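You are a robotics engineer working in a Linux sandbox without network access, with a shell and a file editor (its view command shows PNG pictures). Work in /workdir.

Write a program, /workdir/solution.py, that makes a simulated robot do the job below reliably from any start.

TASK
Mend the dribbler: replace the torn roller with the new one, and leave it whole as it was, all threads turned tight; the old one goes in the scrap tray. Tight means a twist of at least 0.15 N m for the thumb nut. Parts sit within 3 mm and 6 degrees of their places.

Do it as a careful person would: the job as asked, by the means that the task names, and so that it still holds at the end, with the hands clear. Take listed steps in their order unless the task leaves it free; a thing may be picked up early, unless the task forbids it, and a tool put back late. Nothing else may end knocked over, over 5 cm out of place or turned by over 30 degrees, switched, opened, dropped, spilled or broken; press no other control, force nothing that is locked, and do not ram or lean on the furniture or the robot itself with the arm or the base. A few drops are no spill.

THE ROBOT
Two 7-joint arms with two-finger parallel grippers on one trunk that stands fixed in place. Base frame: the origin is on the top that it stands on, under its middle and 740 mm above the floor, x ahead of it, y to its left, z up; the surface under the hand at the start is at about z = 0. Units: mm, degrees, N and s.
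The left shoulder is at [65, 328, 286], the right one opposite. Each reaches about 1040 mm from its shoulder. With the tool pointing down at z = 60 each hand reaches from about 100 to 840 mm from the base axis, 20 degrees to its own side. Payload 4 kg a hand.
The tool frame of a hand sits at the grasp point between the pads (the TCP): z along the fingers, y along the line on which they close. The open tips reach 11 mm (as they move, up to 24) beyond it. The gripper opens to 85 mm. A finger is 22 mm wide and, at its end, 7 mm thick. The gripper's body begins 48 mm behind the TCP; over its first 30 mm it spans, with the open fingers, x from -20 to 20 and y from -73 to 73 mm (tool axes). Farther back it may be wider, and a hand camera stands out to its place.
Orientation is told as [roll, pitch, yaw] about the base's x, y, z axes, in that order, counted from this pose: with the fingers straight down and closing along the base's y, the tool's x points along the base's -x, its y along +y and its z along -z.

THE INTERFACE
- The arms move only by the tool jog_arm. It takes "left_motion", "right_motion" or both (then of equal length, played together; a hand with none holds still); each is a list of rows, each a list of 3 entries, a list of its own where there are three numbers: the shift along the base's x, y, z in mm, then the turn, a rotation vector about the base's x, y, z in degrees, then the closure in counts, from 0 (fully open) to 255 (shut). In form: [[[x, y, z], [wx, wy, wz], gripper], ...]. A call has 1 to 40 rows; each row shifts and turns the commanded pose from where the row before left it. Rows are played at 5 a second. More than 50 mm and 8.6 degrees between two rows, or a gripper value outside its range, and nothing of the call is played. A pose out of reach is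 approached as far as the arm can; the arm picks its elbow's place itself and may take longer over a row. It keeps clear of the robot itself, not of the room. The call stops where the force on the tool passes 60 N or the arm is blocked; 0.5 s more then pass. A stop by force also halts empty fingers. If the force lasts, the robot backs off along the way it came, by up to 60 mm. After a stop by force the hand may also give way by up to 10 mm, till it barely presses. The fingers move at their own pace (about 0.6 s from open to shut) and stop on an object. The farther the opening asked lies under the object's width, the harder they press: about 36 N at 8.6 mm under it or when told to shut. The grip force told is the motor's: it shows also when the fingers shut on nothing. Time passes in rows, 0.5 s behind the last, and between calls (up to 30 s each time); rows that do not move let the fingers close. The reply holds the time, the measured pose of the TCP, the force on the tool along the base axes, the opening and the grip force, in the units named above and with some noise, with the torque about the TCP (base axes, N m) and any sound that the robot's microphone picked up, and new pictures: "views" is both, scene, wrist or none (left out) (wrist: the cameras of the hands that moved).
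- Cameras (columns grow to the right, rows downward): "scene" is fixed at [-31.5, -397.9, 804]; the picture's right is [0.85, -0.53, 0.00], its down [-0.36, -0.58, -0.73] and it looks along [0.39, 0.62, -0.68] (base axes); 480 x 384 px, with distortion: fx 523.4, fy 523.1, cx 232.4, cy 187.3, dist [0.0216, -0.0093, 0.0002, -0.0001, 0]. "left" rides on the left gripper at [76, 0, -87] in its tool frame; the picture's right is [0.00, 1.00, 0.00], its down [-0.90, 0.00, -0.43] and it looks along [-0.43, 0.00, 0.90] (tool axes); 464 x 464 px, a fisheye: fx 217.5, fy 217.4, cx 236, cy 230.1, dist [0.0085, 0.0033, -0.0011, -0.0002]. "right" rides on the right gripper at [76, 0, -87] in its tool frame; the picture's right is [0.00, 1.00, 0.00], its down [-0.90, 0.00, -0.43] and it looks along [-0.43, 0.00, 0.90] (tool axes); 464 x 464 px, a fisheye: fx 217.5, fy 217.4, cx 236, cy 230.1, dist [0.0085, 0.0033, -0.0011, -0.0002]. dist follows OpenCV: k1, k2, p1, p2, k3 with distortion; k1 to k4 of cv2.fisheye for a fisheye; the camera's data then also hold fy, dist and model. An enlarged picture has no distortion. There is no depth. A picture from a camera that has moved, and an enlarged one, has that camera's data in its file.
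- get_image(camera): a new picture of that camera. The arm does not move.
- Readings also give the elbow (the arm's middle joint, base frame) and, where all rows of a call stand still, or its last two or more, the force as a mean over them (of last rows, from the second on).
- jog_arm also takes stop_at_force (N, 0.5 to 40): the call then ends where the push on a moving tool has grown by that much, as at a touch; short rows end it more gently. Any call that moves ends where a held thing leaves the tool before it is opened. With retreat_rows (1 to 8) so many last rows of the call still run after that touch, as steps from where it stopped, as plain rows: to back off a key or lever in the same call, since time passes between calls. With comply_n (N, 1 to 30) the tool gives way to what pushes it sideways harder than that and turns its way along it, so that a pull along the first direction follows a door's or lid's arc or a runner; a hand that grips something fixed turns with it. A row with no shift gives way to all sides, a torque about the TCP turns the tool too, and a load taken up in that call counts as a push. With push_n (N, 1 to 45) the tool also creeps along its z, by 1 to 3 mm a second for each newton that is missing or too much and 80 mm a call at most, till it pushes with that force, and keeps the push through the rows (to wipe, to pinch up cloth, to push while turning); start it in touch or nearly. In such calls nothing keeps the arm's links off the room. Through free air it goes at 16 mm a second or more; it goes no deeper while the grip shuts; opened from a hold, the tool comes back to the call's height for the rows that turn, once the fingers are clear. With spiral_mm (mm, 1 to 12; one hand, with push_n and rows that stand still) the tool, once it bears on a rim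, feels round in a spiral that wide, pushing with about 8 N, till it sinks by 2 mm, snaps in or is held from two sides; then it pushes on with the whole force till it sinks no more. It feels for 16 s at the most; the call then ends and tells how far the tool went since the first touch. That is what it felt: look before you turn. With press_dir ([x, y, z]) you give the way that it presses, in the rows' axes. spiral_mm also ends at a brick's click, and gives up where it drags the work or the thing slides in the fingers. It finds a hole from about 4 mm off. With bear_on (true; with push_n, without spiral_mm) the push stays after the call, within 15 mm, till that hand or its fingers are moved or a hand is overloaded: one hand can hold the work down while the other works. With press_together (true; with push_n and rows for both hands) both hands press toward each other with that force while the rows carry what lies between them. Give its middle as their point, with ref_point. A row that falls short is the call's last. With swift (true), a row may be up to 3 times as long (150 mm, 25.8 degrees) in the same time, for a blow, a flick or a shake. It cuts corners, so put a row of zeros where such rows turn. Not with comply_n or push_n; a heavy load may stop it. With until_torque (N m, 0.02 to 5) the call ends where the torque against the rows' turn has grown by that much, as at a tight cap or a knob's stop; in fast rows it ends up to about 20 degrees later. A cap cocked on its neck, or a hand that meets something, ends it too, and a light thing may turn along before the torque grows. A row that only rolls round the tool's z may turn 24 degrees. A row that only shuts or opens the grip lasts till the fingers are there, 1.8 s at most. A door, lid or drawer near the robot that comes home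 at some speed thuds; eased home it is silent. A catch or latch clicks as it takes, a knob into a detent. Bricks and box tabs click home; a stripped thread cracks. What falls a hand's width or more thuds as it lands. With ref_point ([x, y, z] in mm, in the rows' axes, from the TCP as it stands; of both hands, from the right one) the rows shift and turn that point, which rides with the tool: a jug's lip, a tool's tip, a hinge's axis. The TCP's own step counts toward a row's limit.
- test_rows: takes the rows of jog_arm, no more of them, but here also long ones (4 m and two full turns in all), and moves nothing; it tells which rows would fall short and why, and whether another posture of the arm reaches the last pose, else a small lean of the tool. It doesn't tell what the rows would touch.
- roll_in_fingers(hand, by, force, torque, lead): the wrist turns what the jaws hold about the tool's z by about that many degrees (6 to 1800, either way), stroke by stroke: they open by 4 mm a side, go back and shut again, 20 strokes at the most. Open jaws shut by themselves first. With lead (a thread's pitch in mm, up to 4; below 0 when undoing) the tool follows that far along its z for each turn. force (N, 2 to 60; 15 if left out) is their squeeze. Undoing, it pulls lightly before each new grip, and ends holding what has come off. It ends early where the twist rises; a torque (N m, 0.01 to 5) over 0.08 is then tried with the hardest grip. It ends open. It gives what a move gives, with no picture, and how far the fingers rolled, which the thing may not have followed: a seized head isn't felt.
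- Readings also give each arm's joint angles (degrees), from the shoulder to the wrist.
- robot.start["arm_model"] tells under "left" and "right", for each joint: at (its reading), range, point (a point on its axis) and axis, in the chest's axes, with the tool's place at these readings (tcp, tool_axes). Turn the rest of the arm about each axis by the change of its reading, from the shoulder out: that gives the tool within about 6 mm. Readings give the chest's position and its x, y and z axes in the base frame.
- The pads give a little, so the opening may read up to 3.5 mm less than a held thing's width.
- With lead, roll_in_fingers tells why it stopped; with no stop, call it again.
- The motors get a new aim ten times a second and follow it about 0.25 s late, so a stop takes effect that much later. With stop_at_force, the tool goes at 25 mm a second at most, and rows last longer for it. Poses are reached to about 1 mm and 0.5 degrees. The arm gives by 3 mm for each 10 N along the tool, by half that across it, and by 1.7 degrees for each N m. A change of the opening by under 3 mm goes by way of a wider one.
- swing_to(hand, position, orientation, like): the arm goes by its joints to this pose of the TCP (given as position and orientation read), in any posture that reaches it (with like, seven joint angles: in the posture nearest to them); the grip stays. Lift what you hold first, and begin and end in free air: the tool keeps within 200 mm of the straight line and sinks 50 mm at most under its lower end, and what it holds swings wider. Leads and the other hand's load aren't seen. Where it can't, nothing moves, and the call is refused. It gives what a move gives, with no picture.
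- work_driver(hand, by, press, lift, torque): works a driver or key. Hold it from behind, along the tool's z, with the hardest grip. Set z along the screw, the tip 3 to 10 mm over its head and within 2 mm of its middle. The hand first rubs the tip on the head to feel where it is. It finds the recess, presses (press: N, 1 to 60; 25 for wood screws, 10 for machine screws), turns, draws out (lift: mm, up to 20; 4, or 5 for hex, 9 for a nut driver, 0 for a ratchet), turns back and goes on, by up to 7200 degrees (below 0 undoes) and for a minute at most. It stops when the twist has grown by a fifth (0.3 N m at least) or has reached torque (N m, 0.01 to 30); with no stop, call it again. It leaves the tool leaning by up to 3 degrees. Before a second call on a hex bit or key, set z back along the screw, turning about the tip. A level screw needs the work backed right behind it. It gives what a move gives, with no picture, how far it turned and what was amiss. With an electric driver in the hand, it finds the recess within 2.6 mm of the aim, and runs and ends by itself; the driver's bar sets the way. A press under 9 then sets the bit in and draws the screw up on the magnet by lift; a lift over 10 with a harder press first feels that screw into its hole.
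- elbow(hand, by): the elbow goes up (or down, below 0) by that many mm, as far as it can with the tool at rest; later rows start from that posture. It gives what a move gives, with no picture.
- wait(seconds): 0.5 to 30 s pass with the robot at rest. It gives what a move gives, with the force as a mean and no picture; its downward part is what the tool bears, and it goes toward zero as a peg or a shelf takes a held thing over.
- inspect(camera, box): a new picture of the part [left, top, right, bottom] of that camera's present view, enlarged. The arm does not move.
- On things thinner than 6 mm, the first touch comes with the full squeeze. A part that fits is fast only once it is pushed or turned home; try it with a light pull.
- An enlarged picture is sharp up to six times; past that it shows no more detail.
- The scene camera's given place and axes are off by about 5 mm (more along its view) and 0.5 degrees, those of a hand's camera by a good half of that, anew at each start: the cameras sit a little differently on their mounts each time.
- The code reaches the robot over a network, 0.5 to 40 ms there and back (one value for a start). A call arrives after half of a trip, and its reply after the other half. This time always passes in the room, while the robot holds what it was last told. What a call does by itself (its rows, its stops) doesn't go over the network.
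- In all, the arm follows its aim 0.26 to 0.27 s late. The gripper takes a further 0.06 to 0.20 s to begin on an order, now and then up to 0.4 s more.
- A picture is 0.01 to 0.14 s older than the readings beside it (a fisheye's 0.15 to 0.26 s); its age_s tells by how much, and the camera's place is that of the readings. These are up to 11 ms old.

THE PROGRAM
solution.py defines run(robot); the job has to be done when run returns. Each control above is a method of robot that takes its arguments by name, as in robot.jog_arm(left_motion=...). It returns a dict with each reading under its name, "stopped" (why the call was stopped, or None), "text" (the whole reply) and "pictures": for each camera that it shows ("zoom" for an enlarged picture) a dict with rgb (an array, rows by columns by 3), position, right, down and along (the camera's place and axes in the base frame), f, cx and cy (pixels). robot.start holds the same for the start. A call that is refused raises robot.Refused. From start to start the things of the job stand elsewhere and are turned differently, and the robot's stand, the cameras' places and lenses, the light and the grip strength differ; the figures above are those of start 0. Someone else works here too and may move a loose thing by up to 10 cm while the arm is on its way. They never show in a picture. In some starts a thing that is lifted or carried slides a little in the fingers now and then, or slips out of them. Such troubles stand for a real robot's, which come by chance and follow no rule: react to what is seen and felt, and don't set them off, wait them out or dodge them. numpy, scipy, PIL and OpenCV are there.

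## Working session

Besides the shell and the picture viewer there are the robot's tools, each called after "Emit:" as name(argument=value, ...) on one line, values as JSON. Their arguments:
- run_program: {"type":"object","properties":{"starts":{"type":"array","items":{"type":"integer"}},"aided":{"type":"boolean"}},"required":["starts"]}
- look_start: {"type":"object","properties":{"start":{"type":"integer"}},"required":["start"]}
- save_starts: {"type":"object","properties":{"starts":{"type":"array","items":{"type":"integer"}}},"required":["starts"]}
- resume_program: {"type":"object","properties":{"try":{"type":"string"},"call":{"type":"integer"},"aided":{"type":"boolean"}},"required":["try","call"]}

Start 0 reads:
clock: 0.0
left_position: [361.2, 284.2, 362.5]
left_orientation: [0.0, 0.0, 0.0]
left_contact_force: [0.4, 0.8, -0.1]
left_moment: [0.05, 0.03, 0.0]
left_gripper_width: 85.3
left_finger_force: 0.0
left_joint angles: [116.4, -33.9, 66.0, 98.8, 30.8, 95.6, 128.7]
left_elbow: [171.8, 530.2, 638.4]
right_position: [360.7, -106.6, 349.5]
right_orientation: [0.0, 0.0, 0.0]
right_contact_force: [0.2, 0.1, -0.2]
right_moment: [0.01, 0.01, -0.03]
right_gripper_width: 85.0
right_finger_force: 0.0
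right_joint angles: [20.4, 9.6, -19.2, 88.7, 3.2, 82.3, 140.1]
right_elbow: [125.1, -310.3, 701.4]
chest position: [0.0, 0.0, 285.9]
chest axes: [[1.0, 0.0, 0.0], [0.0, 1.0, 0.0], [0.0, 0.0, 1.0]]
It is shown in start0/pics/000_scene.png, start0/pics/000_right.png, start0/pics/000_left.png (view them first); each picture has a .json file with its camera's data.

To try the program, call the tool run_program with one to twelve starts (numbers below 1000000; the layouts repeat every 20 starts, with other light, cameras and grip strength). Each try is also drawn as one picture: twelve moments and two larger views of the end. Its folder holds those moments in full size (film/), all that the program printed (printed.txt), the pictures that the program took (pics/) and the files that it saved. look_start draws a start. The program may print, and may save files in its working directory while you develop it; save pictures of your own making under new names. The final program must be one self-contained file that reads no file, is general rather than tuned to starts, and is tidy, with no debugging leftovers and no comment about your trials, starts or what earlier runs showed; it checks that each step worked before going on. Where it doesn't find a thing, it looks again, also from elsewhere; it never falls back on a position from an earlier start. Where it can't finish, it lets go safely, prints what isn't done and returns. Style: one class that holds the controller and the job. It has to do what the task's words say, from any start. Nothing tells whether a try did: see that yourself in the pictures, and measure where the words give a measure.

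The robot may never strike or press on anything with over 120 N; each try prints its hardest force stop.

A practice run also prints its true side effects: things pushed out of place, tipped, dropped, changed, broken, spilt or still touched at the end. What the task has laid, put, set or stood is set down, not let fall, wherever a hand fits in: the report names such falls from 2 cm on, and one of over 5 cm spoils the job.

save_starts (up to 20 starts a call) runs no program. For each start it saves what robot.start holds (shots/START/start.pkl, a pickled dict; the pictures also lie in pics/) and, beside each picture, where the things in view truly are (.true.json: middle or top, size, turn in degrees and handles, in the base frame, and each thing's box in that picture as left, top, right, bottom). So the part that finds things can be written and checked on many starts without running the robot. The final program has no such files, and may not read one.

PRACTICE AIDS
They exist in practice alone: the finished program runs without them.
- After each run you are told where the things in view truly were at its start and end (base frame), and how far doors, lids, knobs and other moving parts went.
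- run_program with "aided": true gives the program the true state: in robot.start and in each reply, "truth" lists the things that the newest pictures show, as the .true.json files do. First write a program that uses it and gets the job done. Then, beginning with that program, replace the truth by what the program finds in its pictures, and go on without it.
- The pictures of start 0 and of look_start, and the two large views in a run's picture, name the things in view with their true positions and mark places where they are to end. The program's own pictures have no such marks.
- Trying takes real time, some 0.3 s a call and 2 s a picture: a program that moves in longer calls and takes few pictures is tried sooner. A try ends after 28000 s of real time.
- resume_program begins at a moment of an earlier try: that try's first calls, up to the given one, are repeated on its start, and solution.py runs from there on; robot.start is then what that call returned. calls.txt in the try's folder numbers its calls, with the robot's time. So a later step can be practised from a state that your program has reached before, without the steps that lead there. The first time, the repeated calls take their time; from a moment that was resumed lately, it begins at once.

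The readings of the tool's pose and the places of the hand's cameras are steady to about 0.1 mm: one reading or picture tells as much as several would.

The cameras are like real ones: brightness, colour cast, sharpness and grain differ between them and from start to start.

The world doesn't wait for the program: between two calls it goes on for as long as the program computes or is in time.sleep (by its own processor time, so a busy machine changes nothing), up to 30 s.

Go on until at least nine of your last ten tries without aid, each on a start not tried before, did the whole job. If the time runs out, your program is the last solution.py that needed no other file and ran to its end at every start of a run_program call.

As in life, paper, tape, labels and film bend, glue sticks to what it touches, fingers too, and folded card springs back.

```bash
cd /workdir; ls -laR . | head -50; cat start0/pics/*.json
```

```text
.:
total 16
drwxr-xr-x  4 agent agent 4096 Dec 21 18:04 .
drwxr-xr-x 22 root  root  4096 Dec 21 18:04 ..
drwxr-xr-x  2 agent agent 4096 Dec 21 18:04 pics
drwxr-xr-x  3 agent agent 4096 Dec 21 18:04 start0

./pics:
total 8
drwxr-xr-x 2 agent agent 4096 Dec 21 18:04 .
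drwxr-xr-x 4 agent agent 4096 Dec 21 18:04 ..

./start0:
total 12
drwxr-xr-x 3 agent agent 4096 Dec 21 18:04 .
drwxr-xr-x 4 agent agent 4096 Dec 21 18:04 ..
drwxr-xr-x 2 agent agent 4096 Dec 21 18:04 pics

./start0/pics:
total 784
drwxr-xr-x 2 agent agent   4096 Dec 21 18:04 .
drwxr-xr-x 3 agent agent   4096 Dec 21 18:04 ..
-rw-r--r-- 1 agent agent    269 Jan  1  1970 000_left.json
-rw-r--r-- 1 agent agent 268003 Jan  1  1970 000_left.png
-rw-r--r-- 1 agent agent    268 Jan  1  1970 000_right.json
-rw-r--r-- 1 agent agent 262357 Jan  1  1970 000_right.png
-rw-r--r-- 1 agent agent    275 Jan  1  1970 000_scene.json
-rw-r--r-- 1 agent agent 244559 Jan  1  1970 000_scene.png
{"position": [285.3, 283.6, 449.7], "right": [-0.0005, 1.0, 0.0004], "down": [0.9026, 0.0003, 0.4305], "along": [0.4305, 0.0006, -0.9026], "f": 217.5, "cx": 236.0, "cy": 230.1, "fy": 217.4, "dist": [0.0085, 0.0033, -0.0011, -0.0002], "model": "fisheye", "age_s": 0.208}{"position": [284.0, -107.2, 435.4], "right": [-0.0005, 1.0, 0.0005], "down": [0.9024, 0.0003, 0.4308], "along": [0.4308, 0.0007, -0.9024], "f": 217.5, "cx": 236.0, "cy": 230.1, "fy": 217.4, "dist": [0.0085, 0.0033, -0.0011, -0.0002], "model": "fisheye", "age_s": 0.2}{"position": [-31.5, -397.9, 804.0], "right": [0.8462, -0.5328, 0.0], "down": [-0.3649, -0.5796, -0.7286], "along": [0.3882, 0.6166, -0.6849], "f": 523.4, "cx": 232.4, "cy": 187.3, "fy": 523.1, "dist": [0.0216, -0.0093, 0.0002, -0.0001, 0], "model": "radial", "age_s": 0.125}
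```

View /workdir/start0/pics/000_scene.png

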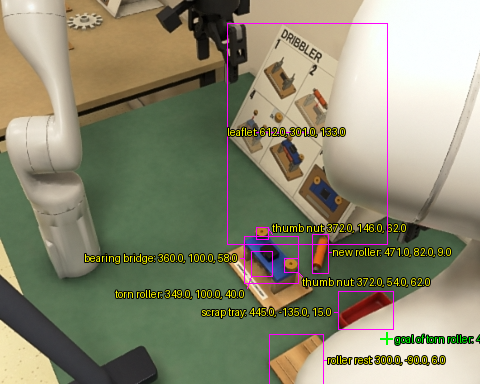

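View /workdir/start0/pics/000_right.png

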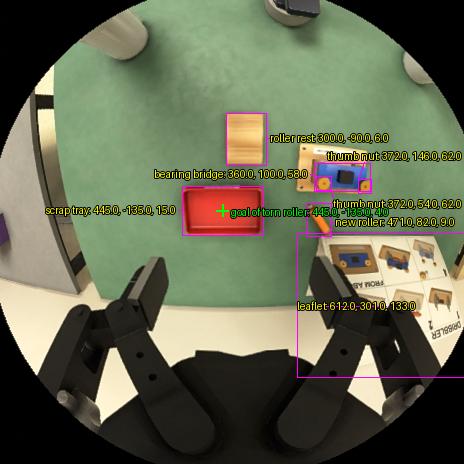

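View /workdir/start0/pics/000_left.png

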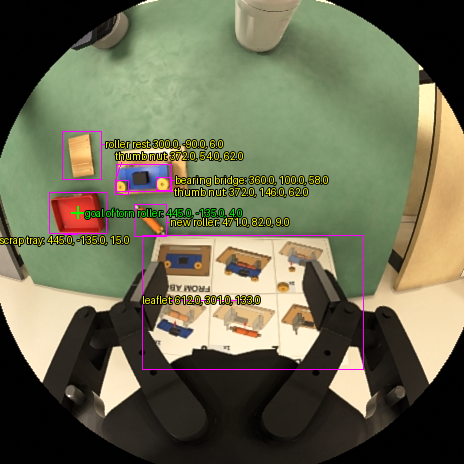

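Emit:
save_starts(starts=[0,1,2,3,4,5,6,7,8,9,10,11,12,13,14,15,16,17,18,19])

```text
shots/0: start.pkl, pics/000_scene.true.json, pics/000_right.true.json, pics/000_left.true.json
shots/1: start.pkl, pics/000_scene.true.json, pics/000_right.true.json, pics/000_left.true.json
shots/2: start.pkl, pics/000_scene.true.json, pics/000_right.true.json, pics/000_left.true.json
shots/3: start.pkl, pics/000_scene.true.json, pics/000_right.true.json, pics/000_left.true.json
shots/4: start.pkl, pics/000_scene.true.json, pics/000_right.true.json, pics/000_left.true.json
shots/5: start.pkl, pics/000_scene.true.json, pics/000_right.true.json, pics/000_left.true.json
shots/6: start.pkl, pics/000_scene.true.json, pics/000_right.true.json, pics/000_left.true.json
shots/7: start.pkl, pics/000_scene.true.json, pics/000_right.true.json, pics/000_left.true.json
shots/8: start.pkl, pics/000_scene.true.json, pics/000_right.true.json, pics/000_left.true.json
shots/9: start.pkl, pics/000_scene.true.json, pics/000_right.true.json, pics/000_left.true.json
shots/10: start.pkl, pics/000_scene.true.json, pics/000_right.true.json, pics/000_left.true.json
shots/11: start.pkl, pics/000_scene.true.json, pics/000_right.true.json, pics/000_left.true.json
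shots/12: start.pkl, pics/000_scene.true.json, pics/000_right.true.json, pics/000_left.true.json
shots/13: start.pkl, pics/000_scene.true.json, pics/000_right.true.json, pics/000_left.true.json
shots/14: start.pkl, pics/000_scene.true.json, pics/000_right.true.json, pics/000_left.true.json
shots/15: start.pkl, pics/000_scene.true.json, pics/000_right.true.json, pics/000_left.true.json
shots/16: start.pkl, pics/000_scene.true.json, pics/000_right.true.json, pics/000_left.true.json
shots/17: start.pkl, pics/000_scene.true.json, pics/000_right.true.json, pics/000_left.true.json
shots/18: start.pkl, pics/000_scene.true.json, pics/000_right.true.json, pics/000_left.true.json
shots/19: start.pkl, pics/000_scene.true.json, pics/000_right.true.json, pics/000_left.true.json
```

```bash
cd /workdir; ls -R shots | head -30; cat shots/0/pics/*.true.json; nproc; free -g; python3 -c "import cv2, scipy, numpy; print(cv2.__version__, scipy.__version__, numpy.__version__)"; python3 --version; pip list 2>/dev/null
```

```text
shots:
0
1
10
11
12
13
14
15
16
17
18
19
2
3
4
5
6
7
8
9

shots/0:
pics
start.pkl

shots/0/pics:
000_left.json
000_left.png
000_left.true.json
{"time_s": 0.0, "things": [{"name": "new roller", "centre": [471.0, 82.0, 9.0], "size": [97.0, 18.0, 18.0], "yaw": 40.0, "tilt": 176, "foot_top_z": [-1.0, 19.0], "box": [134, 204, 166, 236]}, {"name": "bearing bridge", "centre": [360.0, 100.0, 58.0], "size": [108.0, 46.0, 25.0], "yaw": -90.0, "tilt": 0, "foot_top_z": [46.0, 71.0], "box": [116, 164, 171, 191]}, {"name": "thumb nut", "centre": [372.0, 146.0, 62.0], "size": [24.0, 24.0, 14.0], "yaw": -90.0, "tilt": 0, "foot_top_z": [55.0, 69.0], "box": [156, 177, 170, 190]}, {"name": "thumb nut", "centre": [372.0, 54.0, 62.0], "size": [24.0, 24.0, 14.0], "yaw": -90.0, "tilt": 0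, "foot_top_z": [55.0, 69.0], "box": [115, 180, 128, 194]}, {"name": "torn roller", "centre": [349.0, 100.0, 40.0], "size": [97.0, 18.0, 18.0], "yaw": -90.0, "tilt": 0, "foot_top_z": [31.0, 49.0]}, {"name": "scrap", "top": [445.0, -135.0, 4.0], "size": [154.0, 94.0], "yaw": -90.0}, {"name": "roller rest", "centre": [300.0, -90.0, 6.0], "size": [70.0, 100.0, 11.0], "yaw": -90.0, "tilt": 0, "foot_top_z": [0.0, 11.0], "box": [62, 131, 101, 179]}, {"name": "scrap tray", "centre": [445.0, -135.0, 15.0], "size": [160.0, 100.0, 30.0], "yaw": -90.0, "tilt": 0, "foot_top_z": [0.0, 30.0], "box": [49, 192, 106, 233]}, {"name": "leaflet", "centre": [612.0, 301.0, 133.0], "size": [420.0, 193.0, 265.0], "yaw": -91.0, "tilt": 0, "foot_top_z": [0.0, 265.0], "box": [142, 235, 363, 369]}]}{"time_s": 0.0, "things": [{"name": "new roller", "centre": [471.0, 82.0, 9.0], "size": [97.0, 18.0, 18.0], "yaw": 40.0, "tilt": 176, "foot_top_z": [-1.0, 19.0], "box": [307, 203, 331, 236]}, {"name": "bearing bridge", "centre": [360.0, 100.0, 58.0], "size": [108.0, 46.0, 25.0], "yaw": -90.0, "tilt": 0, "foot_top_z": [46.0, 71.0], "box": [314, 163, 370, 191]}, {"name": "thumb nut", "centre": [372.0, 146.0, 62.0], "size": [24.0, 24.0, 14.0], "yaw": -90.0, "tilt": 0, "foot_top_z": [55.0, 69.0], "box": [358, 179, 371, 193]}, {"name": "thumb nut", "centre": [372.0, 54.0, 62.0], "size": [24.0, 24.0, 14.0], "yaw": -90.0, "tilt": 0, "foot_top_z": [55.0, 69.0], "box": [316, 176, 331, 190]}, {"name": "torn roller", "centre": [349.0, 100.0, 40.0], "size": [97.0, 18.0, 18.0], "yaw": -90.0, "tilt": 0, "foot_top_z": [31.0, 49.0]}, {"name": "scrap", "top": [445.0, -135.0, 4.0], "size": [154.0, 94.0], "yaw": -90.0}, {"name": "roller rest", "centre": [300.0, -90.0, 6.0], "size": [70.0, 100.0, 11.0], "yaw": -90.0, "tilt":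 0, "foot_top_z": [0.0, 11.0], "box": [226, 113, 266, 165]}, {"name": "scrap tray", "centre": [445.0, -135.0, 15.0], "size": [160.0, 100.0, 30.0], "yaw": -90.0, "tilt": 0, "foot_top_z": [0.0, 30.0], "box": [182, 186, 263, 235]}, {"name": "leaflet", "centre": [612.0, 301.0, 133.0], "size": [420.0, 193.0, 265.0], "yaw": -91.0, "tilt": 0, "foot_top_z": [0.0, 265.0], "box": [297, 233, 476, 377]}]}{"time_s": 0.0, "things": [{"name": "new roller", "centre": [471.0, 82.0, 9.0], "size": [97.0, 18.0, 18.0], "yaw": 40.0, "tilt": 176, "foot_top_z": [-1.0, 19.0], "box": [312, 234, 328, 273]}, {"name": "bearing bridge", "centre": [360.0, 100.0, 58.0], "size": [108.0, 46.0, 25.0], "yaw": -90.0, "tilt": 0, "foot_top_z": [46.0, 71.0], "box": [244, 236, 298, 283]}, {"name": "thumb nut", "centre": [372.0, 146.0, 62.0], "size": [24.0, 24.0, 14.0], "yaw": -90.0, "tilt": 0, "foot_top_z": [55.0, 69.0], "box": [256, 227, 268, 239]}, {"name": "thumb nut", "centre": [372.0, 54.0, 62.0], "size": [24.0, 24.0, 14.0], "yaw": -90.0, "tilt": 0, "foot_top_z": [55.0, 69.0], "box": [284, 258, 298, 272]}, {"name": "torn roller", "centre": [349.0, 100.0, 40.0], "size": [97.0, 18.0, 18.0], "yaw": -90.0, "tilt": 0, "foot_top_z": [31.0, 49.0], "box": [251, 251, 272, 276]}, {"name": "scrap", "top": [445.0, -135.0, 4.0], "size": [154.0, 94.0], "yaw": -90.0}, {"name": "roller rest", "centre": [300.0, -90.0, 6.0], "size": [70.0, 100.0, 11.0], "yaw": -90.0, "tilt": 0, "foot_top_z": [0.0, 11.0], "box": [269, 334, 323, 386]}, {"name": "scrap tray", "centre": [445.0, -135.0, 15.0], "size": [160.0, 100.0, 30.0], "yaw": -90.0, "tilt": 0, "foot_top_z": [0.0, 30.0], "box": [338, 291, 393, 329]}, {"name": "leaflet", "centre": [612.0, 301.0, 133.0], "size": [420.0, 193.0, 265.0], "yaw": -91.0, "tilt": 0, "foot_top_z": [0.0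, 265.0], "box": [227, 23, 387, 244]}]}2
               total        used        free      shared  buff/cache   available
Mem:               3           0           3           0           0           3
Swap:              0           0           0
4.12.0 1.16.1 2.3.5
Python 3.13.15
```

```bash
cd /workdir; cat > tr.py <<'E'
import json,glob,pickle
for s in range(20):
    seen={}
    for c in ['scene','left','right']:
        for t in json.load(open(f'shots/{s}/pics/000_{c}.true.json'))['things']:
            k=(t['name'],tuple(t.get('centre',t.get('top'))))
            seen[k]=t
    d=pickle.load(open(f'shots/{s}/start.pkl','rb'))
    print('---',s, d['left_position'],d['right_position'],d['chest position'], d['pictures']['scene']['position'])
    for k,t in sorted(seen.items()):
        if t['name']=='scrap':continue
        print('  ',t['name'],k[1],t['size'],t['yaw'],t.get('tilt'))
print(d.keys()); print(d['arm_model']); print(d['text'])
E
python3 tr.py
```

```text
--- 0 [361.2, 284.2, 362.5] [360.7, -106.6, 349.5] [0.0, 0.0, 285.9] [ -31.5 -397.9  804. ]
   bearing bridge (360.0, 100.0, 58.0) [108.0, 46.0, 25.0] -90.0 0
   leaflet (612.0, 301.0, 133.0) [420.0, 193.0, 265.0] -91.0 0
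   new roller (471.0, 82.0, 9.0) [97.0, 18.0, 18.0] 40.0 176
   roller rest (300.0, -90.0, 6.0) [70.0, 100.0, 11.0] -90.0 0
   scrap tray (445.0, -135.0, 15.0) [160.0, 100.0, 30.0] -90.0 0
   thumb nut (372.0, 54.0, 62.0) [24.0, 24.0, 14.0] -90.0 0
   thumb nut (372.0, 146.0, 62.0) [24.0, 24.0, 14.0] -90.0 0
   torn roller (349.0, 100.0, 40.0) [97.0, 18.0, 18.0] -90.0 0
--- 1 [460.0, 289.9, 274.0] [361.7, -103.0, 351.1] [-0.1, -0.1, 285.6] [-281.5 -467.7  702.4]
   bearing bridge (360.0, 100.0, 58.0) [108.0, 46.0, 25.0] -90.0 0
   leaflet (560.0, 250.0, 133.0) [420.0, 193.0, 265.0] -98.0 0
   new roller (228.0, 89.0, 9.0) [97.0, 18.0, 18.0] 142.0 156
   roller rest (183.0, -25.0, 6.0) [70.0, 100.0, 11.0] -99.0 0
   scrap tray (445.0, -135.0, 15.0) [160.0, 100.0, 30.0] -90.0 0
   thumb nut (372.0, 54.0, 62.0) [24.0, 24.0, 14.0] -90.0 0
   thumb nut (372.0, 146.0, 62.0) [24.0, 24.0, 14.0] -90.0 0
   torn roller (349.0, 100.0, 40.0) [97.0, 18.0, 18.0] -90.0 0
--- 2 [541.6, 44.8, 296.3] [462.5, -423.2, 338.2] [-0.0, 0.1, 285.8] [ 450.4 -807.4  623. ]
   bearing bridge (325.0, -99.0, 58.0) [108.0, 46.0, 25.0] -45.0 0
   leaflet (424.0, 151.0, 133.0) [420.0, 193.0, 265.0] -51.0 0
   new roller (382.0, 10.0, 9.0) [97.0, 18.0, 18.0] 153.0 53
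   roller rest (417.0, -276.0, 6.0) [70.0, 100.0, 11.0] -45.0 0
   scrap tray (552.0, -205.0, 15.0) [160.0, 100.0, 30.0] -45.0 0
   thumb nut (301.0, -58.0, 62.0) [24.0, 24.0, 14.0] -45.0 0
   thumb nut (366.0, -123.0, 62.0) [24.0, 24.0, 14.0] -45.0 0
   torn roller (318.0, -107.0, 40.0) [97.0, 18.0, 18.0] -45.0 0
--- 3 [458.5, 291.3, 337.8] [443.2, -122.8, 325.5] [-0.1, 0.1, 285.9] [-23.5 492.5 808.4]
   bearing bridge (360.0, 100.0, 58.0) [108.0, 46.0, 25.0] -90.0 0
   leaflet (586.0, 190.0, 133.0) [420.0, 193.0, 265.0] -83.0 0
   new roller (425.0, 90.0, 9.0) [97.0, 18.0, 18.0] -101.0 0
   roller rest (300.0, -90.0, 6.0) [70.0, 100.0, 11.0] -90.0 0
   scrap tray (445.0, -135.0, 15.0) [160.0, 100.0, 30.0] -90.0 0
   thumb nut (372.0, 54.0, 62.0) [24.0, 24.0, 14.0] -90.0 0
   thumb nut (372.0, 146.0, 62.0) [24.0, 24.0, 14.0] -90.0 0
   torn roller (349.0, 100.0, 40.0) [97.0, 18.0, 18.0] -90.0 0
--- 4 [461.3, 287.4, 327.8] [452.8, -80.9, 271.5] [-0.1, -0.1, 285.8] [-285.8 -444.4  649.3]
   bearing bridge (360.0, 100.0, 58.0) [108.0, 46.0, 25.0] -90.0 0
   leaflet (552.0, 204.0, 133.0) [420.0, 193.0, 265.0] -98.0 0
   new roller (244.0, 30.0, 9.0) [97.0, 18.0, 18.0] -95.0 0
   roller rest (300.0, -90.0, 6.0) [70.0, 100.0, 11.0] -90.0 0
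   scrap tray (445.0, -135.0, 15.0) [160.0, 100.0, 30.0] -90.0 0
   thumb nut (372.0, 54.0, 62.0) [24.0, 24.0, 14.0] -90.0 0
   thumb nut (372.0, 146.0, 62.0) [24.0, 24.0, 14.0] -90.0 0
   torn roller (349.0, 100.0, 40.0) [97.0, 18.0, 18.0] -90.0 0
--- 5 [394.6, 236.0, 367.6] [445.9, -112.8, 272.3] [0.0, 0.2, 285.9] [-140.  -436.   708.5]
   bearing bridge (360.0, 100.0, 58.0) [108.0, 46.0, 25.0] -90.0 0
   leaflet (522.0, 305.0, 133.0) [420.0, 193.0, 265.0] -95.0 0
   new roller (380.0, -40.0, 9.0) [97.0, 18.0, 18.0] -10.0 53
   roller rest (300.0, -90.0, 6.0) [70.0, 100.0, 11.0] -90.0 0
   scrap tray (445.0, -135.0, 15.0) [160.0, 100.0, 30.0] -90.0 0
   thumb nut (372.0, 54.0, 62.0) [24.0, 24.0, 14.0] -90.0 0
   thumb nut (372.0, 146.0, 62.0) [24.0, 24.0, 14.0] -90.0 0
   torn roller (349.0, 100.0, 40.0) [97.0, 18.0, 18.0] -90.0 0
--- 6 [377.5, 262.4, 353.3] [447.8, -104.5, 292.0] [0.0, -0.0, 285.8] [-122.6 -487.4  628.2]
   bearing bridge (360.0, 100.0, 58.0) [108.0, 46.0, 25.0] -90.0 0
   leaflet (608.0, 244.0, 133.0) [420.0, 193.0, 265.0] -84.0 0
   new roller (426.0, 25.0, 15.0) [97.0, 18.0, 18.0] 8.0 14
   roller rest (300.0, -90.0, 6.0) [70.0, 100.0, 11.0] -90.0 0
   scrap tray (445.0, -135.0, 15.0) [160.0, 100.0, 30.0] -90.0 0
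   thumb nut (372.0, 54.0, 62.0) [24.0, 24.0, 14.0] -90.0 0
   thumb nut (372.0, 146.0, 62.0) [24.0, 24.0, 14.0] -90.0 0
   torn roller (349.0, 100.0, 40.0) [97.0, 18.0, 18.0] -90.0 0
--- 7 [419.5, 187.9, 339.0] [447.8, -105.0, 302.4] [0.2, 0.0, 285.8] [ -54.9 -352.2  909.8]
   bearing bridge (360.0, 100.0, 58.0) [108.0, 46.0, 25.0] -90.0 0
   leaflet (580.0, 276.0, 133.0) [420.0, 193.0, 265.0] -80.0 0
   new roller (204.0, -78.0, 9.0) [97.0, 18.0, 18.0] 53.0 0
   roller rest (300.0, -90.0, 6.0) [70.0, 100.0, 11.0] -90.0 0
   scrap tray (445.0, -135.0, 15.0) [160.0, 100.0, 30.0] -90.0 0
   thumb nut (372.0, 54.0, 62.0) [24.0, 24.0, 14.0] -90.0 0
   thumb nut (372.0, 146.0, 62.0) [24.0, 24.0, 14.0] -90.0 0
   torn roller (349.0, 100.0, 40.0) [97.0, 18.0, 18.0] -90.0 0
--- 8 [387.6, 247.6, 318.9] [367.2, -81.1, 341.9] [0.0, -0.2, 285.8] [-82.6 454.6 744.4]
   bearing bridge (360.0, 100.0, 58.0) [108.0, 46.0, 25.0] -90.0 0
   leaflet (625.0, 126.0, 133.0) [420.0, 193.0, 265.0] -89.0 0
   new roller (428.0, 157.0, 9.0) [97.0, 18.0, 18.0] -68.0 0
   roller rest (300.0, -90.0, 6.0) [70.0, 100.0, 11.0] -90.0 0
   scrap tray (445.0, -135.0, 15.0) [160.0, 100.0, 30.0] -90.0 0
   thumb nut (372.0, 54.0, 62.0) [24.0, 24.0, 14.0] -90.0 0
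   thumb nut (372.0, 146.0, 62.0) [24.0, 24.0, 14.0] -90.0 0
   torn roller (349.0, 100.0, 40.0) [97.0, 18.0, 18.0] -90.0 0
--- 9 [457.2, 293.8, 370.8] [451.5, -87.3, 283.0] [-0.1, -0.0, 285.7] [ 88.8 753.2 762.2]
   bearing bridge (360.0, 100.0, 58.0) [108.0, 46.0, 25.0] -90.0 0
   leaflet (535.0, 278.0, 133.0) [420.0, 193.0, 265.0] -91.0 0
   new roller (207.0, 133.0, 9.0) [97.0, 18.0, 18.0] 114.0 80
   roller rest (300.0, -90.0, 6.0) [70.0, 100.0, 11.0] -90.0 0
   scrap tray (445.0, -135.0, 15.0) [160.0, 100.0, 30.0] -90.0 0
   thumb nut (372.0, 54.0, 62.0) [24.0, 24.0, 14.0] -90.0 0
   thumb nut (372.0, 146.0, 62.0) [24.0, 24.0, 14.0] -90.0 0
--- 10 [447.6, 308.4, 365.3] [369.4, -70.8, 371.2] [0.0, -0.0, 285.6] [-208.6 -433.8  673.4]
   bearing bridge (360.0, 100.0, 58.0) [108.0, 46.0, 25.0] -90.0 0
   leaflet (534.0, 278.0, 133.0) [420.0, 193.0, 265.0] -87.0 0
   new roller (320.0, 86.0, 18.0) [97.0, 18.0, 18.0] 84.0 0
   roller rest (300.0, -90.0, 6.0) [70.0, 100.0, 11.0] -90.0 0
   scrap tray (445.0, -135.0, 15.0) [160.0, 100.0, 30.0] -90.0 0
   thumb nut (372.0, 54.0, 62.0) [24.0, 24.0, 14.0] -90.0 0
   thumb nut (372.0, 146.0, 62.0) [24.0, 24.0, 14.0] -90.0 0
   torn roller (349.0, 100.0, 40.0) [97.0, 18.0, 18.0] -90.0 0
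--- 11 [438.6, 321.2, 300.9] [371.3, -62.4, 303.3] [-0.2, 0.1, 285.9] [-258.5 -479.6  639.7]
   bearing bridge (360.0, 100.0, 58.0) [108.0, 46.0, 25.0] -90.0 0
   leaflet (615.0, 177.0, 133.0) [420.0, 193.0, 265.0] -88.0 0
   new roller (461.0, -8.0, 9.0) [97.0, 18.0, 18.0] -95.0 0
   roller rest (300.0, -90.0, 6.0) [70.0, 100.0, 11.0] -90.0 0
   scrap tray (173.0, -97.0, 15.0) [160.0, 100.0, 30.0] 91.0 0
   thumb nut (372.0, 54.0, 62.0) [24.0, 24.0, 14.0] -90.0 0
   thumb nut (372.0, 146.0, 62.0) [24.0, 24.0, 14.0] -90.0 0
   torn roller (349.0, 100.0, 40.0) [97.0, 18.0, 18.0] -90.0 0
--- 12 [459.5, 20.7, 374.2] [401.5, -430.8, 366.5] [0.1, 0.0, 285.7] [ 403.5 -894.5  609.9]
   bearing bridge (361.0, -134.0, 58.0) [108.0, 46.0, 25.0] -45.0 0
   leaflet (468.0, 117.0, 133.0) [420.0, 193.0, 265.0] -44.0 0
   new roller (493.0, -121.0, 9.0) [97.0, 18.0, 18.0] 166.0 0
   roller rest (453.0, -311.0, 6.0) [70.0, 100.0, 11.0] -45.0 0
   scrap tray (587.0, -240.0, 15.0) [160.0, 100.0, 30.0] -45.0 0
   thumb nut (337.0, -93.0, 62.0) [24.0, 24.0, 14.0] -45.0 0
   thumb nut (402.0, -158.0, 62.0) [24.0, 24.0, 14.0] -45.0 0
   torn roller (353.0, -142.0, 40.0) [97.0, 18.0, 18.0] -45.0 0
--- 13 [399.5, 227.3, 309.9] [433.7, -153.3, 321.5] [-0.2, 0.1, 285.6] [ -13.3 -351.5  856.3]
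   bearing bridge (360.0, 100.0, 58.0) [108.0, 46.0, 25.0] -90.0 0
   leaflet (585.0, 185.0, 133.0) [420.0, 193.0, 265.0] -85.0 0
   new roller (326.0, -30.0, 9.0) [97.0, 18.0, 18.0] -179.0 56
   roller rest (300.0, -90.0, 6.0) [70.0, 100.0, 11.0] -90.0 0
   scrap tray (445.0, -135.0, 15.0) [160.0, 100.0, 30.0] -90.0 0
   thumb nut (372.0, 54.0, 62.0) [24.0, 24.0, 14.0] -90.0 0
   thumb nut (372.0, 146.0, 62.0) [24.0, 24.0, 14.0] -90.0 0
   torn roller (349.0, 100.0, 40.0) [97.0, 18.0, 18.0] -90.0 0
--- 14 [462.8, 285.0, 373.1] [425.8, -173.6, 307.0] [-0.1, -0.0, 285.5] [ 151.2 -661.9  683.8]
   bearing bridge (360.0, 100.0, 58.0) [108.0, 46.0, 25.0] -90.0 0
   leaflet (534.0, 188.0, 133.0) [420.0, 193.0, 265.0] -80.0 0
   new roller (200.0, -131.0, 9.0) [97.0, 18.0, 18.0] -42.0 0
   roller rest (300.0, -90.0, 6.0) [70.0, 100.0, 11.0] -90.0 0
   scrap tray (445.0, -135.0, 15.0) [160.0, 100.0, 30.0] -90.0 0
   thumb nut (372.0, 54.0, 62.0) [24.0, 24.0, 14.0] -90.0 0
   thumb nut (372.0, 146.0, 62.0) [24.0, 24.0, 14.0] -90.0 0
--- 15 [379.9, 258.7, 332.2] [449.4, -97.6, 309.6] [0.1, -0.2, 285.9] [-267.8 -367.1  811.4]
   bearing bridge (360.0, 100.0, 58.0) [108.0, 46.0, 25.0] -90.0 0
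   leaflet (578.0, 297.0, 133.0) [420.0, 193.0, 265.0] -89.0 0
   new roller (179.0, 10.0, 9.0) [97.0, 18.0, 18.0] -148.0 0
   roller rest (300.0, -90.0, 6.0) [70.0, 100.0, 11.0] -90.0 0
   scrap tray (445.0, -135.0, 15.0) [160.0, 100.0, 30.0] -90.0 0
   thumb nut (372.0, 54.0, 62.0) [24.0, 24.0, 14.0] -90.0 0
   thumb nut (372.0, 146.0, 62.0) [24.0, 24.0, 14.0] -90.0 0
   torn roller (349.0, 100.0, 40.0) [97.0, 18.0, 18.0] -90.0 0
--- 16 [454.0, 299.3, 298.4] [442.0, -126.4, 295.0] [0.2, -0.1, 285.9] [-162.3 -424.   656.8]
   bearing bridge (360.0, 100.0, 58.0) [108.0, 46.0, 25.0] -90.0 0
   leaflet (621.0, 119.0, 133.0) [420.0, 193.0, 265.0] -90.0 0
   new roller (395.0, -17.0, 9.0) [97.0, 18.0, 18.0] -176.0 0
   roller rest (300.0, -90.0, 6.0) [70.0, 100.0, 11.0] -90.0 0
   scrap tray (445.0, -135.0, 15.0) [160.0, 100.0, 30.0] -90.0 0
   thumb nut (372.0, 54.0, 62.0) [24.0, 24.0, 14.0] -90.0 0
   thumb nut (372.0, 146.0, 62.0) [24.0, 24.0, 14.0] -90.0 0
   torn roller (349.0, 100.0, 40.0) [97.0, 18.0, 18.0] -90.0 0
--- 17 [417.3, 193.6, 334.9] [427.3, -169.7, 355.0] [0.0, -0.1, 285.8] [101.2 680.1 645.9]
   bearing bridge (310.0, 50.0, 58.0) [108.0, 46.0, 25.0] -90.0 0
   leaflet (543.0, 123.0, 133.0) [420.0, 193.0, 265.0] -91.0 0
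   new roller (395.0, 148.0, 9.0) [97.0, 18.0, 18.0] -101.0 0
   roller rest (250.0, -140.0, 6.0) [70.0, 100.0, 11.0] -90.0 0
   scrap tray (395.0, -185.0, 15.0) [160.0, 100.0, 30.0] -90.0 0
   thumb nut (322.0, 4.0, 62.0) [24.0, 24.0, 14.0] -90.0 0
   thumb nut (322.0, 96.0, 62.0) [24.0, 24.0, 14.0] -90.0 0
--- 18 [384.1, 253.2, 342.0] [360.4, -107.5, 374.1] [0.2, -0.0, 285.7] [-511.7 -570.3  982.4]
   bearing bridge (360.0, 100.0, 58.0) [108.0, 46.0, 25.0] -90.0 0
   leaflet (567.0, 242.0, 133.0) [420.0, 193.0, 265.0] -97.0 0
   new roller (169.0, -132.0, 9.0) [97.0, 18.0, 18.0] 106.0 0
   roller rest (300.0, -90.0, 6.0) [70.0, 100.0, 11.0] -90.0 0
   scrap tray (445.0, -135.0, 15.0) [160.0, 100.0, 30.0] -90.0 0
   thumb nut (372.0, 54.0, 62.0) [24.0, 24.0, 14.0] -90.0 0
   thumb nut (372.0, 146.0, 62.0) [24.0, 24.0, 14.0] -90.0 0
   torn roller (349.0, 100.0, 40.0) [97.0, 18.0, 18.0] -90.0 0
--- 19 [455.6, 296.5, 325.7] [371.5, -59.5, 344.6] [-0.0, -0.1, 285.9] [-25.1  60.1 993.5]
   bearing bridge (360.0, 100.0, 58.0) [108.0, 46.0, 25.0] -90.0 0
   leaflet (549.0, 276.0, 133.0) [420.0, 193.0, 265.0] -80.0 0
   new roller (335.0, 178.0, 18.0) [97.0, 18.0, 18.0] 162.0 9
   roller rest (300.0, -90.0, 6.0) [70.0, 100.0, 11.0] -90.0 0
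   scrap tray (445.0, -135.0, 15.0) [160.0, 100.0, 30.0] -90.0 0
   thumb nut (372.0, 54.0, 62.0) [24.0, 24.0, 14.0] -90.0 0
   thumb nut (372.0, 146.0, 62.0) [24.0, 24.0, 14.0] -90.0 0
   torn roller (349.0, 100.0, 40.0) [97.0, 18.0, 18.0] -90.0 0
dict_keys(['stopped', 'text', 'clock', 'left_position', 'left_orientation', 'left_contact_force', 'left_moment', 'left_gripper_width', 'left_finger_force', 'left_joint angles', 'left_elbow', 'right_position', 'right_orientation', 'right_contact_force', 'right_moment', 'right_gripper_width', 'right_finger_force', 'right_joint angles', 'right_elbow', 'chest position', 'chest axes', 'pictures', 'arm_model'])
{'left': {'at': [-42.48, 26.79, -72.37, 87.72, 25.58, 84.14, 149.27], 'range': [[-175.0, 175.0], [-126.0, 126.0], [-175.0, 175.0], [2.0, 145.0], [-175.0, 175.0], [-117.0, 117.0], [-175.0, 175.0]], 'point': [[60.0, 330.0, -128.3], [56.4, 334.0, 0.0], [122.0, 402.7, 187.8], [189.2, 461.6, 378.4], [364.9, 350.7, 360.1], [455.4, 296.7, 349.4], [455.5, 296.5, 182.0]], 'axis': [[0.0, 0.0, -1.0], [-0.6753, 0.7376, 0.0], [0.3324, 0.3043, 0.8927], [0.423, 0.7979, -0.4295], [0.8555, -0.5079, -0.1009], [0.5105, 0.8599, 0.0001], [0.0011, -0.0005, -1.0]], 'slides': [False, False, False, False, False, False, False], 'tcp': [455.6, 296.4, 39.9], 'tool_axes': [[-1.0, -0.0006, -0.0011], [-0.0006, 1.0, -0.0005], [0.0011, -0.0005, -1.0]]}, 'right': {'at': [32.23, 14.42, -11.4, 83.15, 2.85, 82.71, 136.34], 'range': [[-175.0, 175.0], [-126.0, 126.0], [-175.0, 175.0], [2.0, 145.0], [-175.0, 175.0], [-117.0, 117.0], [-175.0, 175.0]], 'point': [[60.0, -330.0, -128.3], [62.9, -334.5, 0.0], [110.6, -312.0, 203.8], [150.5, -279.4, 407.9], [295.7, -132.1, 381.7], [371.6, -59.4, 368.3], [371.5, -59.3, 200.8]], 'axis': [[0.0, 0.0, 1.0], [-0.5334, 0.8459,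 0.0], [-0.2106, -0.1328, -0.9685], [-0.6849, 0.727, 0.0492], [-0.7177, -0.6847, 0.1269], [-0.6903, 0.7236, 0.0], [-0.0001, 0.0, 1.0]], 'slides': [False, False, False, False, False, False, False], 'tcp': [371.5, -59.3, 58.8], 'tool_axes': [[-1.0, 0.0001, -0.0001], [0.0001, 1.0, 0.0], [0.0001, 0.0, -1.0]]}}
clock: 0.0
left_position: [455.6, 296.5, 325.7]
left_orientation: [0.0, -0.1, 0.0]
left_contact_force: [-0.4, 0.4, 1.0]
left_moment: [-0.01, 0.0, 0.02]
left_gripper_width: 85.5
left_finger_force: 0.2
left_joint angles: [-42.5, 26.8, -72.4, 87.7, 25.6, 84.1, 149.3]
left_elbow: [189.6, 459.9, 662.9]
right_position: [371.5, -59.5, 344.6]
right_orientation: [0.0, 0.0, 0.0]
right_contact_force: [0.7, 1.1, 0.5]
right_moment: [-0.01, 0.0, -0.02]
right_gripper_width: 85.3
right_finger_force: 0.1
right_joint angles: [32.2, 14.4, -11.4, 83.2, 2.8, 82.7, 136.3]
right_elbow: [153.1, -279.0, 694.9]
chest position: [-0.0, -0.1, 285.9]
chest axes: [[1.0, 0.0, 0.0], [0.0, 1.0, 0.0], [0.0, 0.0, 1.0]]
```

```bash
cd /workdir; python3 -c "
from PIL import Image
for cam in ['scene','left','right']:
    ims=[Image.open(f'shots/{s}/pics/000_{cam}.png') for s in range(20)]
    w,h=ims[0].size
    M=Image.new('RGB',(w*5,h*4))
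    for i,im in enumerate(ims): M.paste(im,((i%5)*w,(i//5)*h))
    M.save(f'pics/all_{cam}.png')
"
```

```text
(no output)
```

View /workdir/pics/all_scene.png

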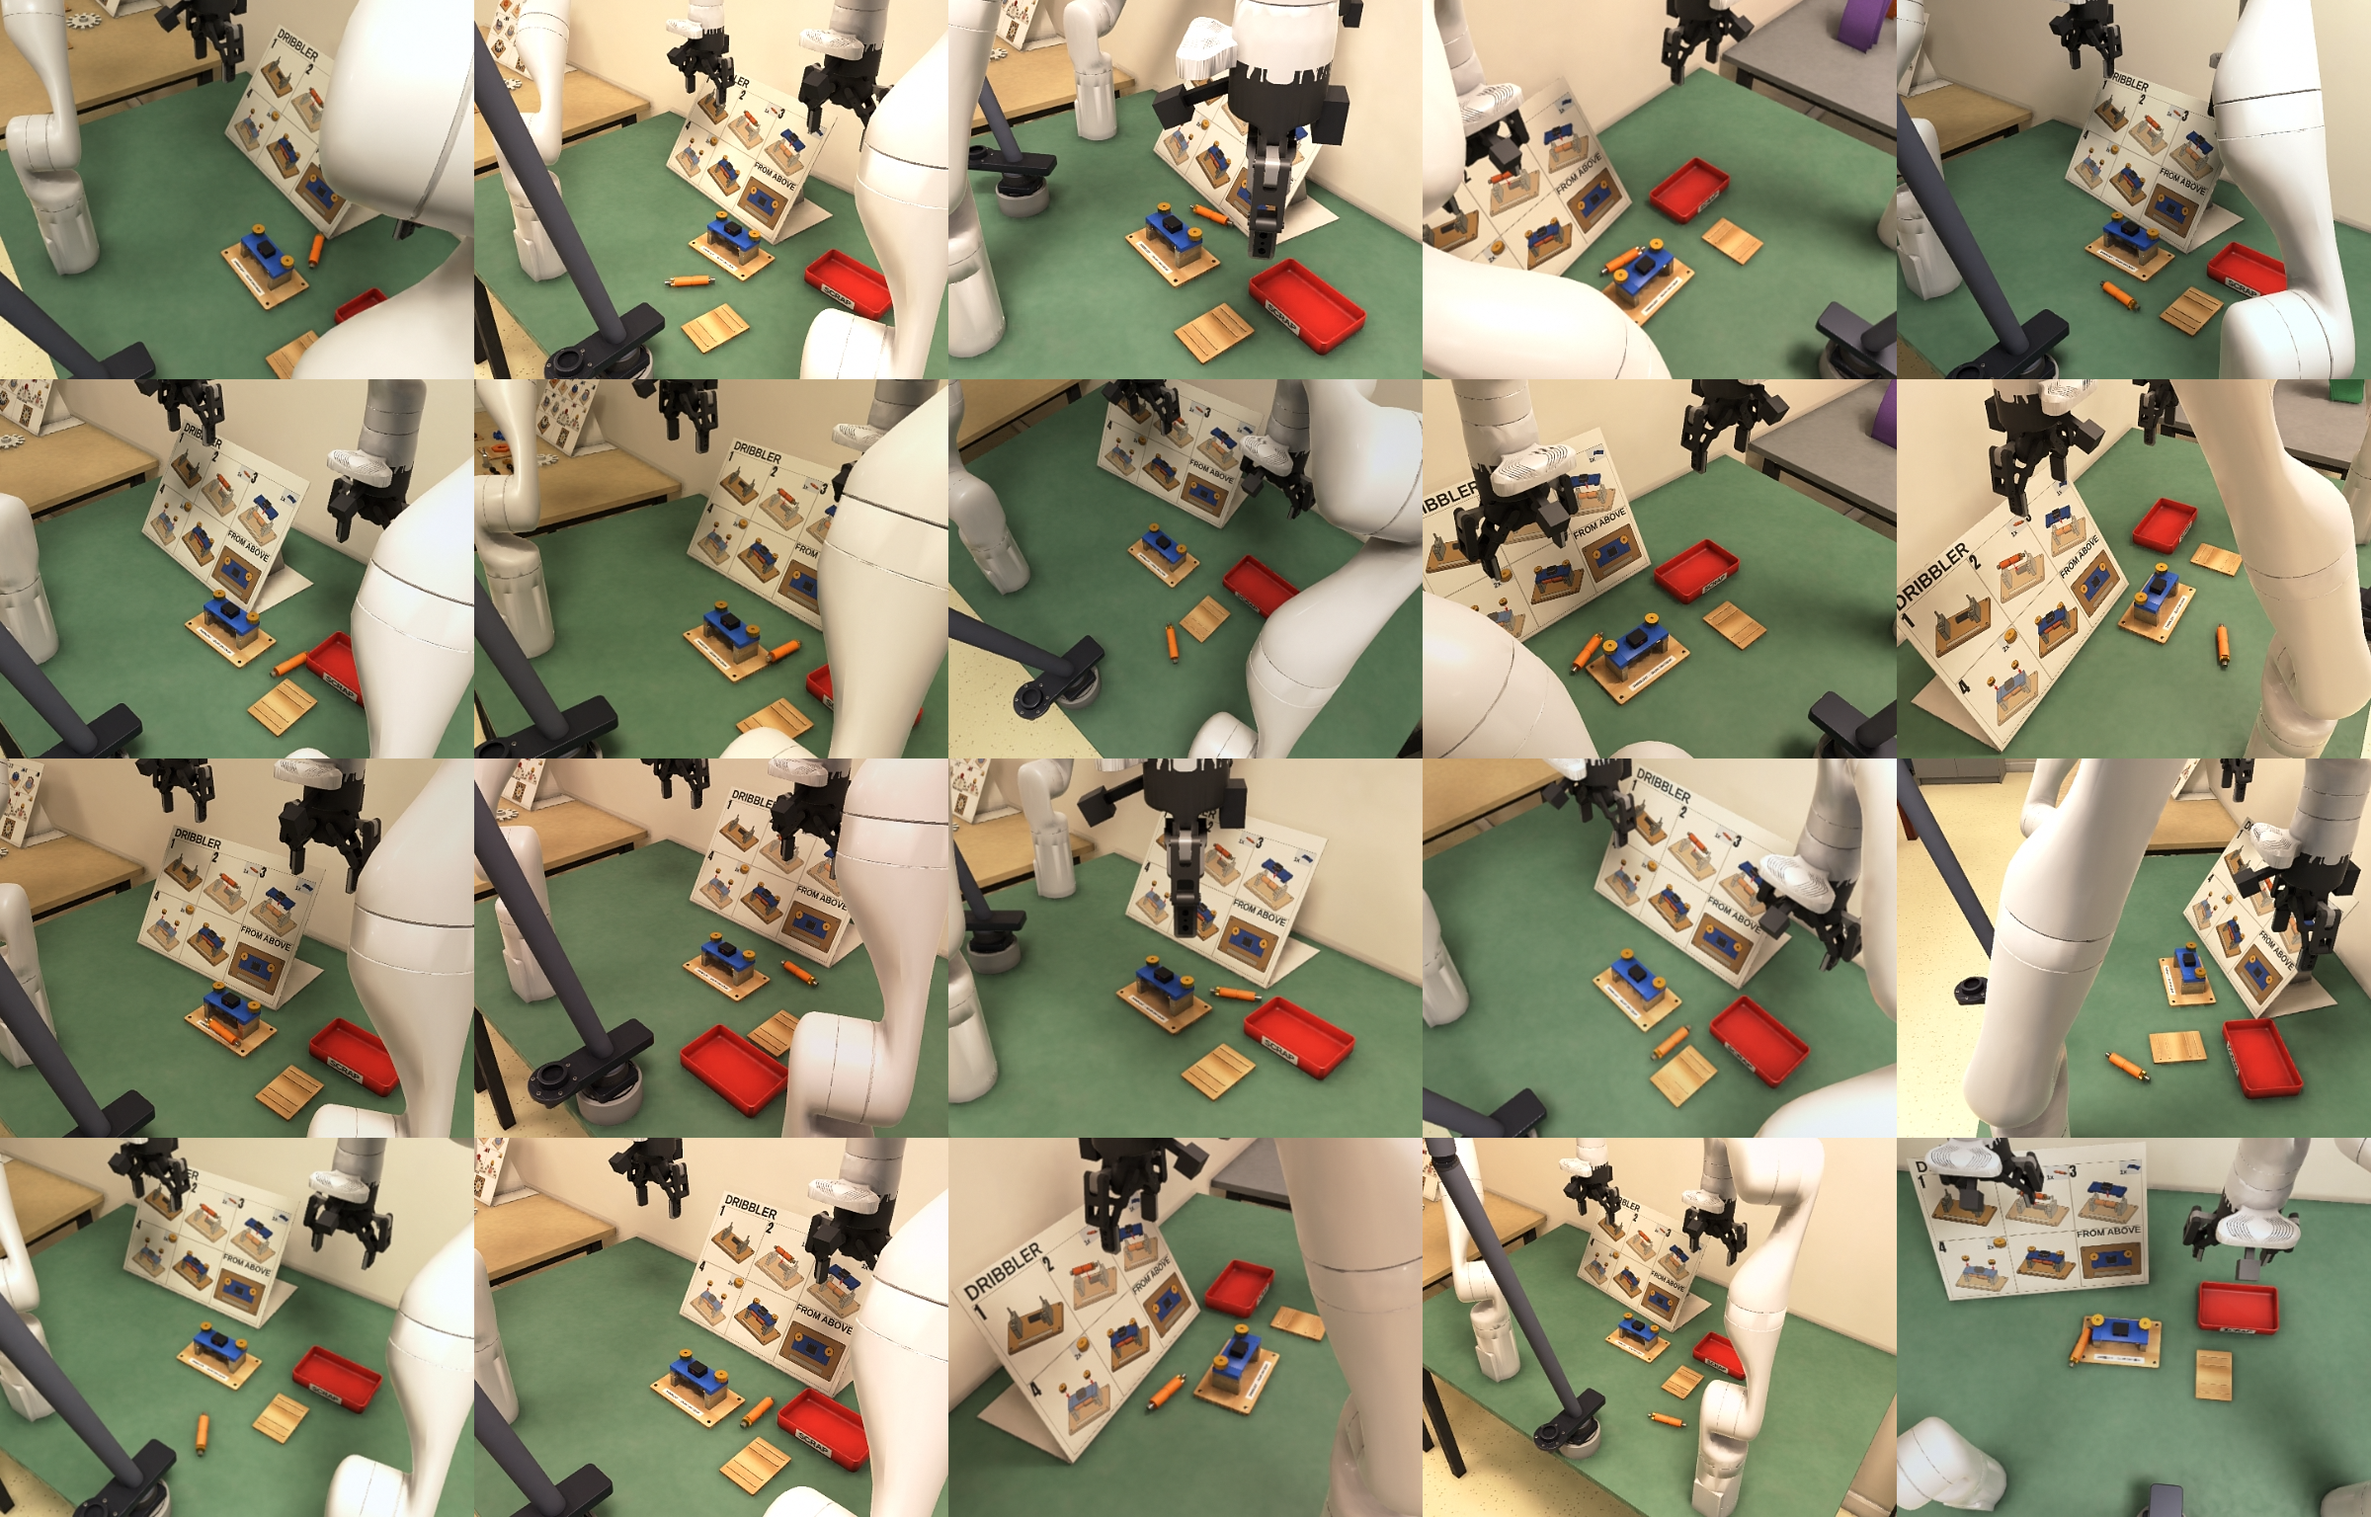

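```bash
cd /workdir; cat > base.py <<'E'
import numpy as np, cv2, pickle
from scipy.spatial.transform import Rotation as Rot
R0=np.diag([-1.,1,-1])
def ori(rpy): return Rot.from_euler('xyz',rpy,degrees=True).as_matrix()@R0
class B:
    def __init__(s,robot):
        s.r=robot; s.last=robot.start; s.g={'left':0,'right':0}; s.n=0
    def pos(s,h): return np.array(s.last[h+'_position'],float)
    def rot(s,h): return ori(s.last[h+'_orientation'])
    def call(s,name,**k):
        r=getattr(s.r,name)(**k)
        if 'left_position' in r: s.last=r
        return r
    def move(s,h,p,rpy=None,g=None,step=40,**k):
        if g is not None: s.g[h]=g
        d=np.array(p,float)-s.pos(h)
        w=np.zeros(3) if rpy is None else Rot.from_matrix(ori(rpy)@s.rot(h).T).as_rotvec(degrees=True)
        n=int(max(1,np.ceil(np.linalg.norm(d)/step),np.ceil(np.linalg.norm(w)/8)))
        rows=[[(d/n).tolist(),(w/n).tolist(),s.g[h]]]*n+[[[0,0,0],[0,0,0],s.g[h]]]*2
        r=s.call('jog_arm',**{h+'_motion':rows},**k)
        s.show(h,r)
        return r
    def show(s,h,r,tag=''):
        print(tag,r['clock'],r[h+'_position'],r[h+'_orientation'],'F',r[h+'_contact_force'],'M',r[h+'_moment'],'w',r[h+'_gripper_width'],r[h+'_finger_force'],r[h+'_joint angles'],r['stopped'])
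    def save(s,r,name):
        pickle.dump({k:v for k,v in r.items()},open(name+'.pkl','wb'))
E
cat base.py > solution.py; cat >> solution.py <<'E'
def run(robot):
    b=B(robot)
    print(robot.start['truth'])
    r=b.move('left',[400,330,230],[0,-35,0],views='wrist')
    print(r['text'])
    r=robot.inspect(camera='left',box=[116,90,356,330]); print(r['text']); print({k:v for k,v in r['pictures']['zoom'].items() if k!='rgb'}, r['pictures']['zoom']['rgb'].shape)
    b.move('left',[300,400,330],[0,0,0])
    b.move('right',[380,100,140],[0,0,0],views='wrist')
    robot.inspect(camera='right',box=[150,130,320,300])
    b.move('right',[300,100,75],[0,-35,0],views='wrist')
    robot.inspect(camera='right',box=[150,190,320,360])
    b.move('right',[360,100,180],[0,0,0])
    b.move('right',[360,40,110],[0,0,90],views='wrist')
    robot.inspect(camera='right',box=[150,190,320,360])
    b.move('right',[360,100,180],[0,0,0])
    b.move('right',[330,-90,90],[0,0,0],views='wrist')
    b.move('right',[471,82,140],[0,0,0])
    b.move('right',[471,82,70],[0,0,0],views='wrist')
    robot.inspect(camera='right',box=[150,130,320,300])
E
```

```text
(no output)
```

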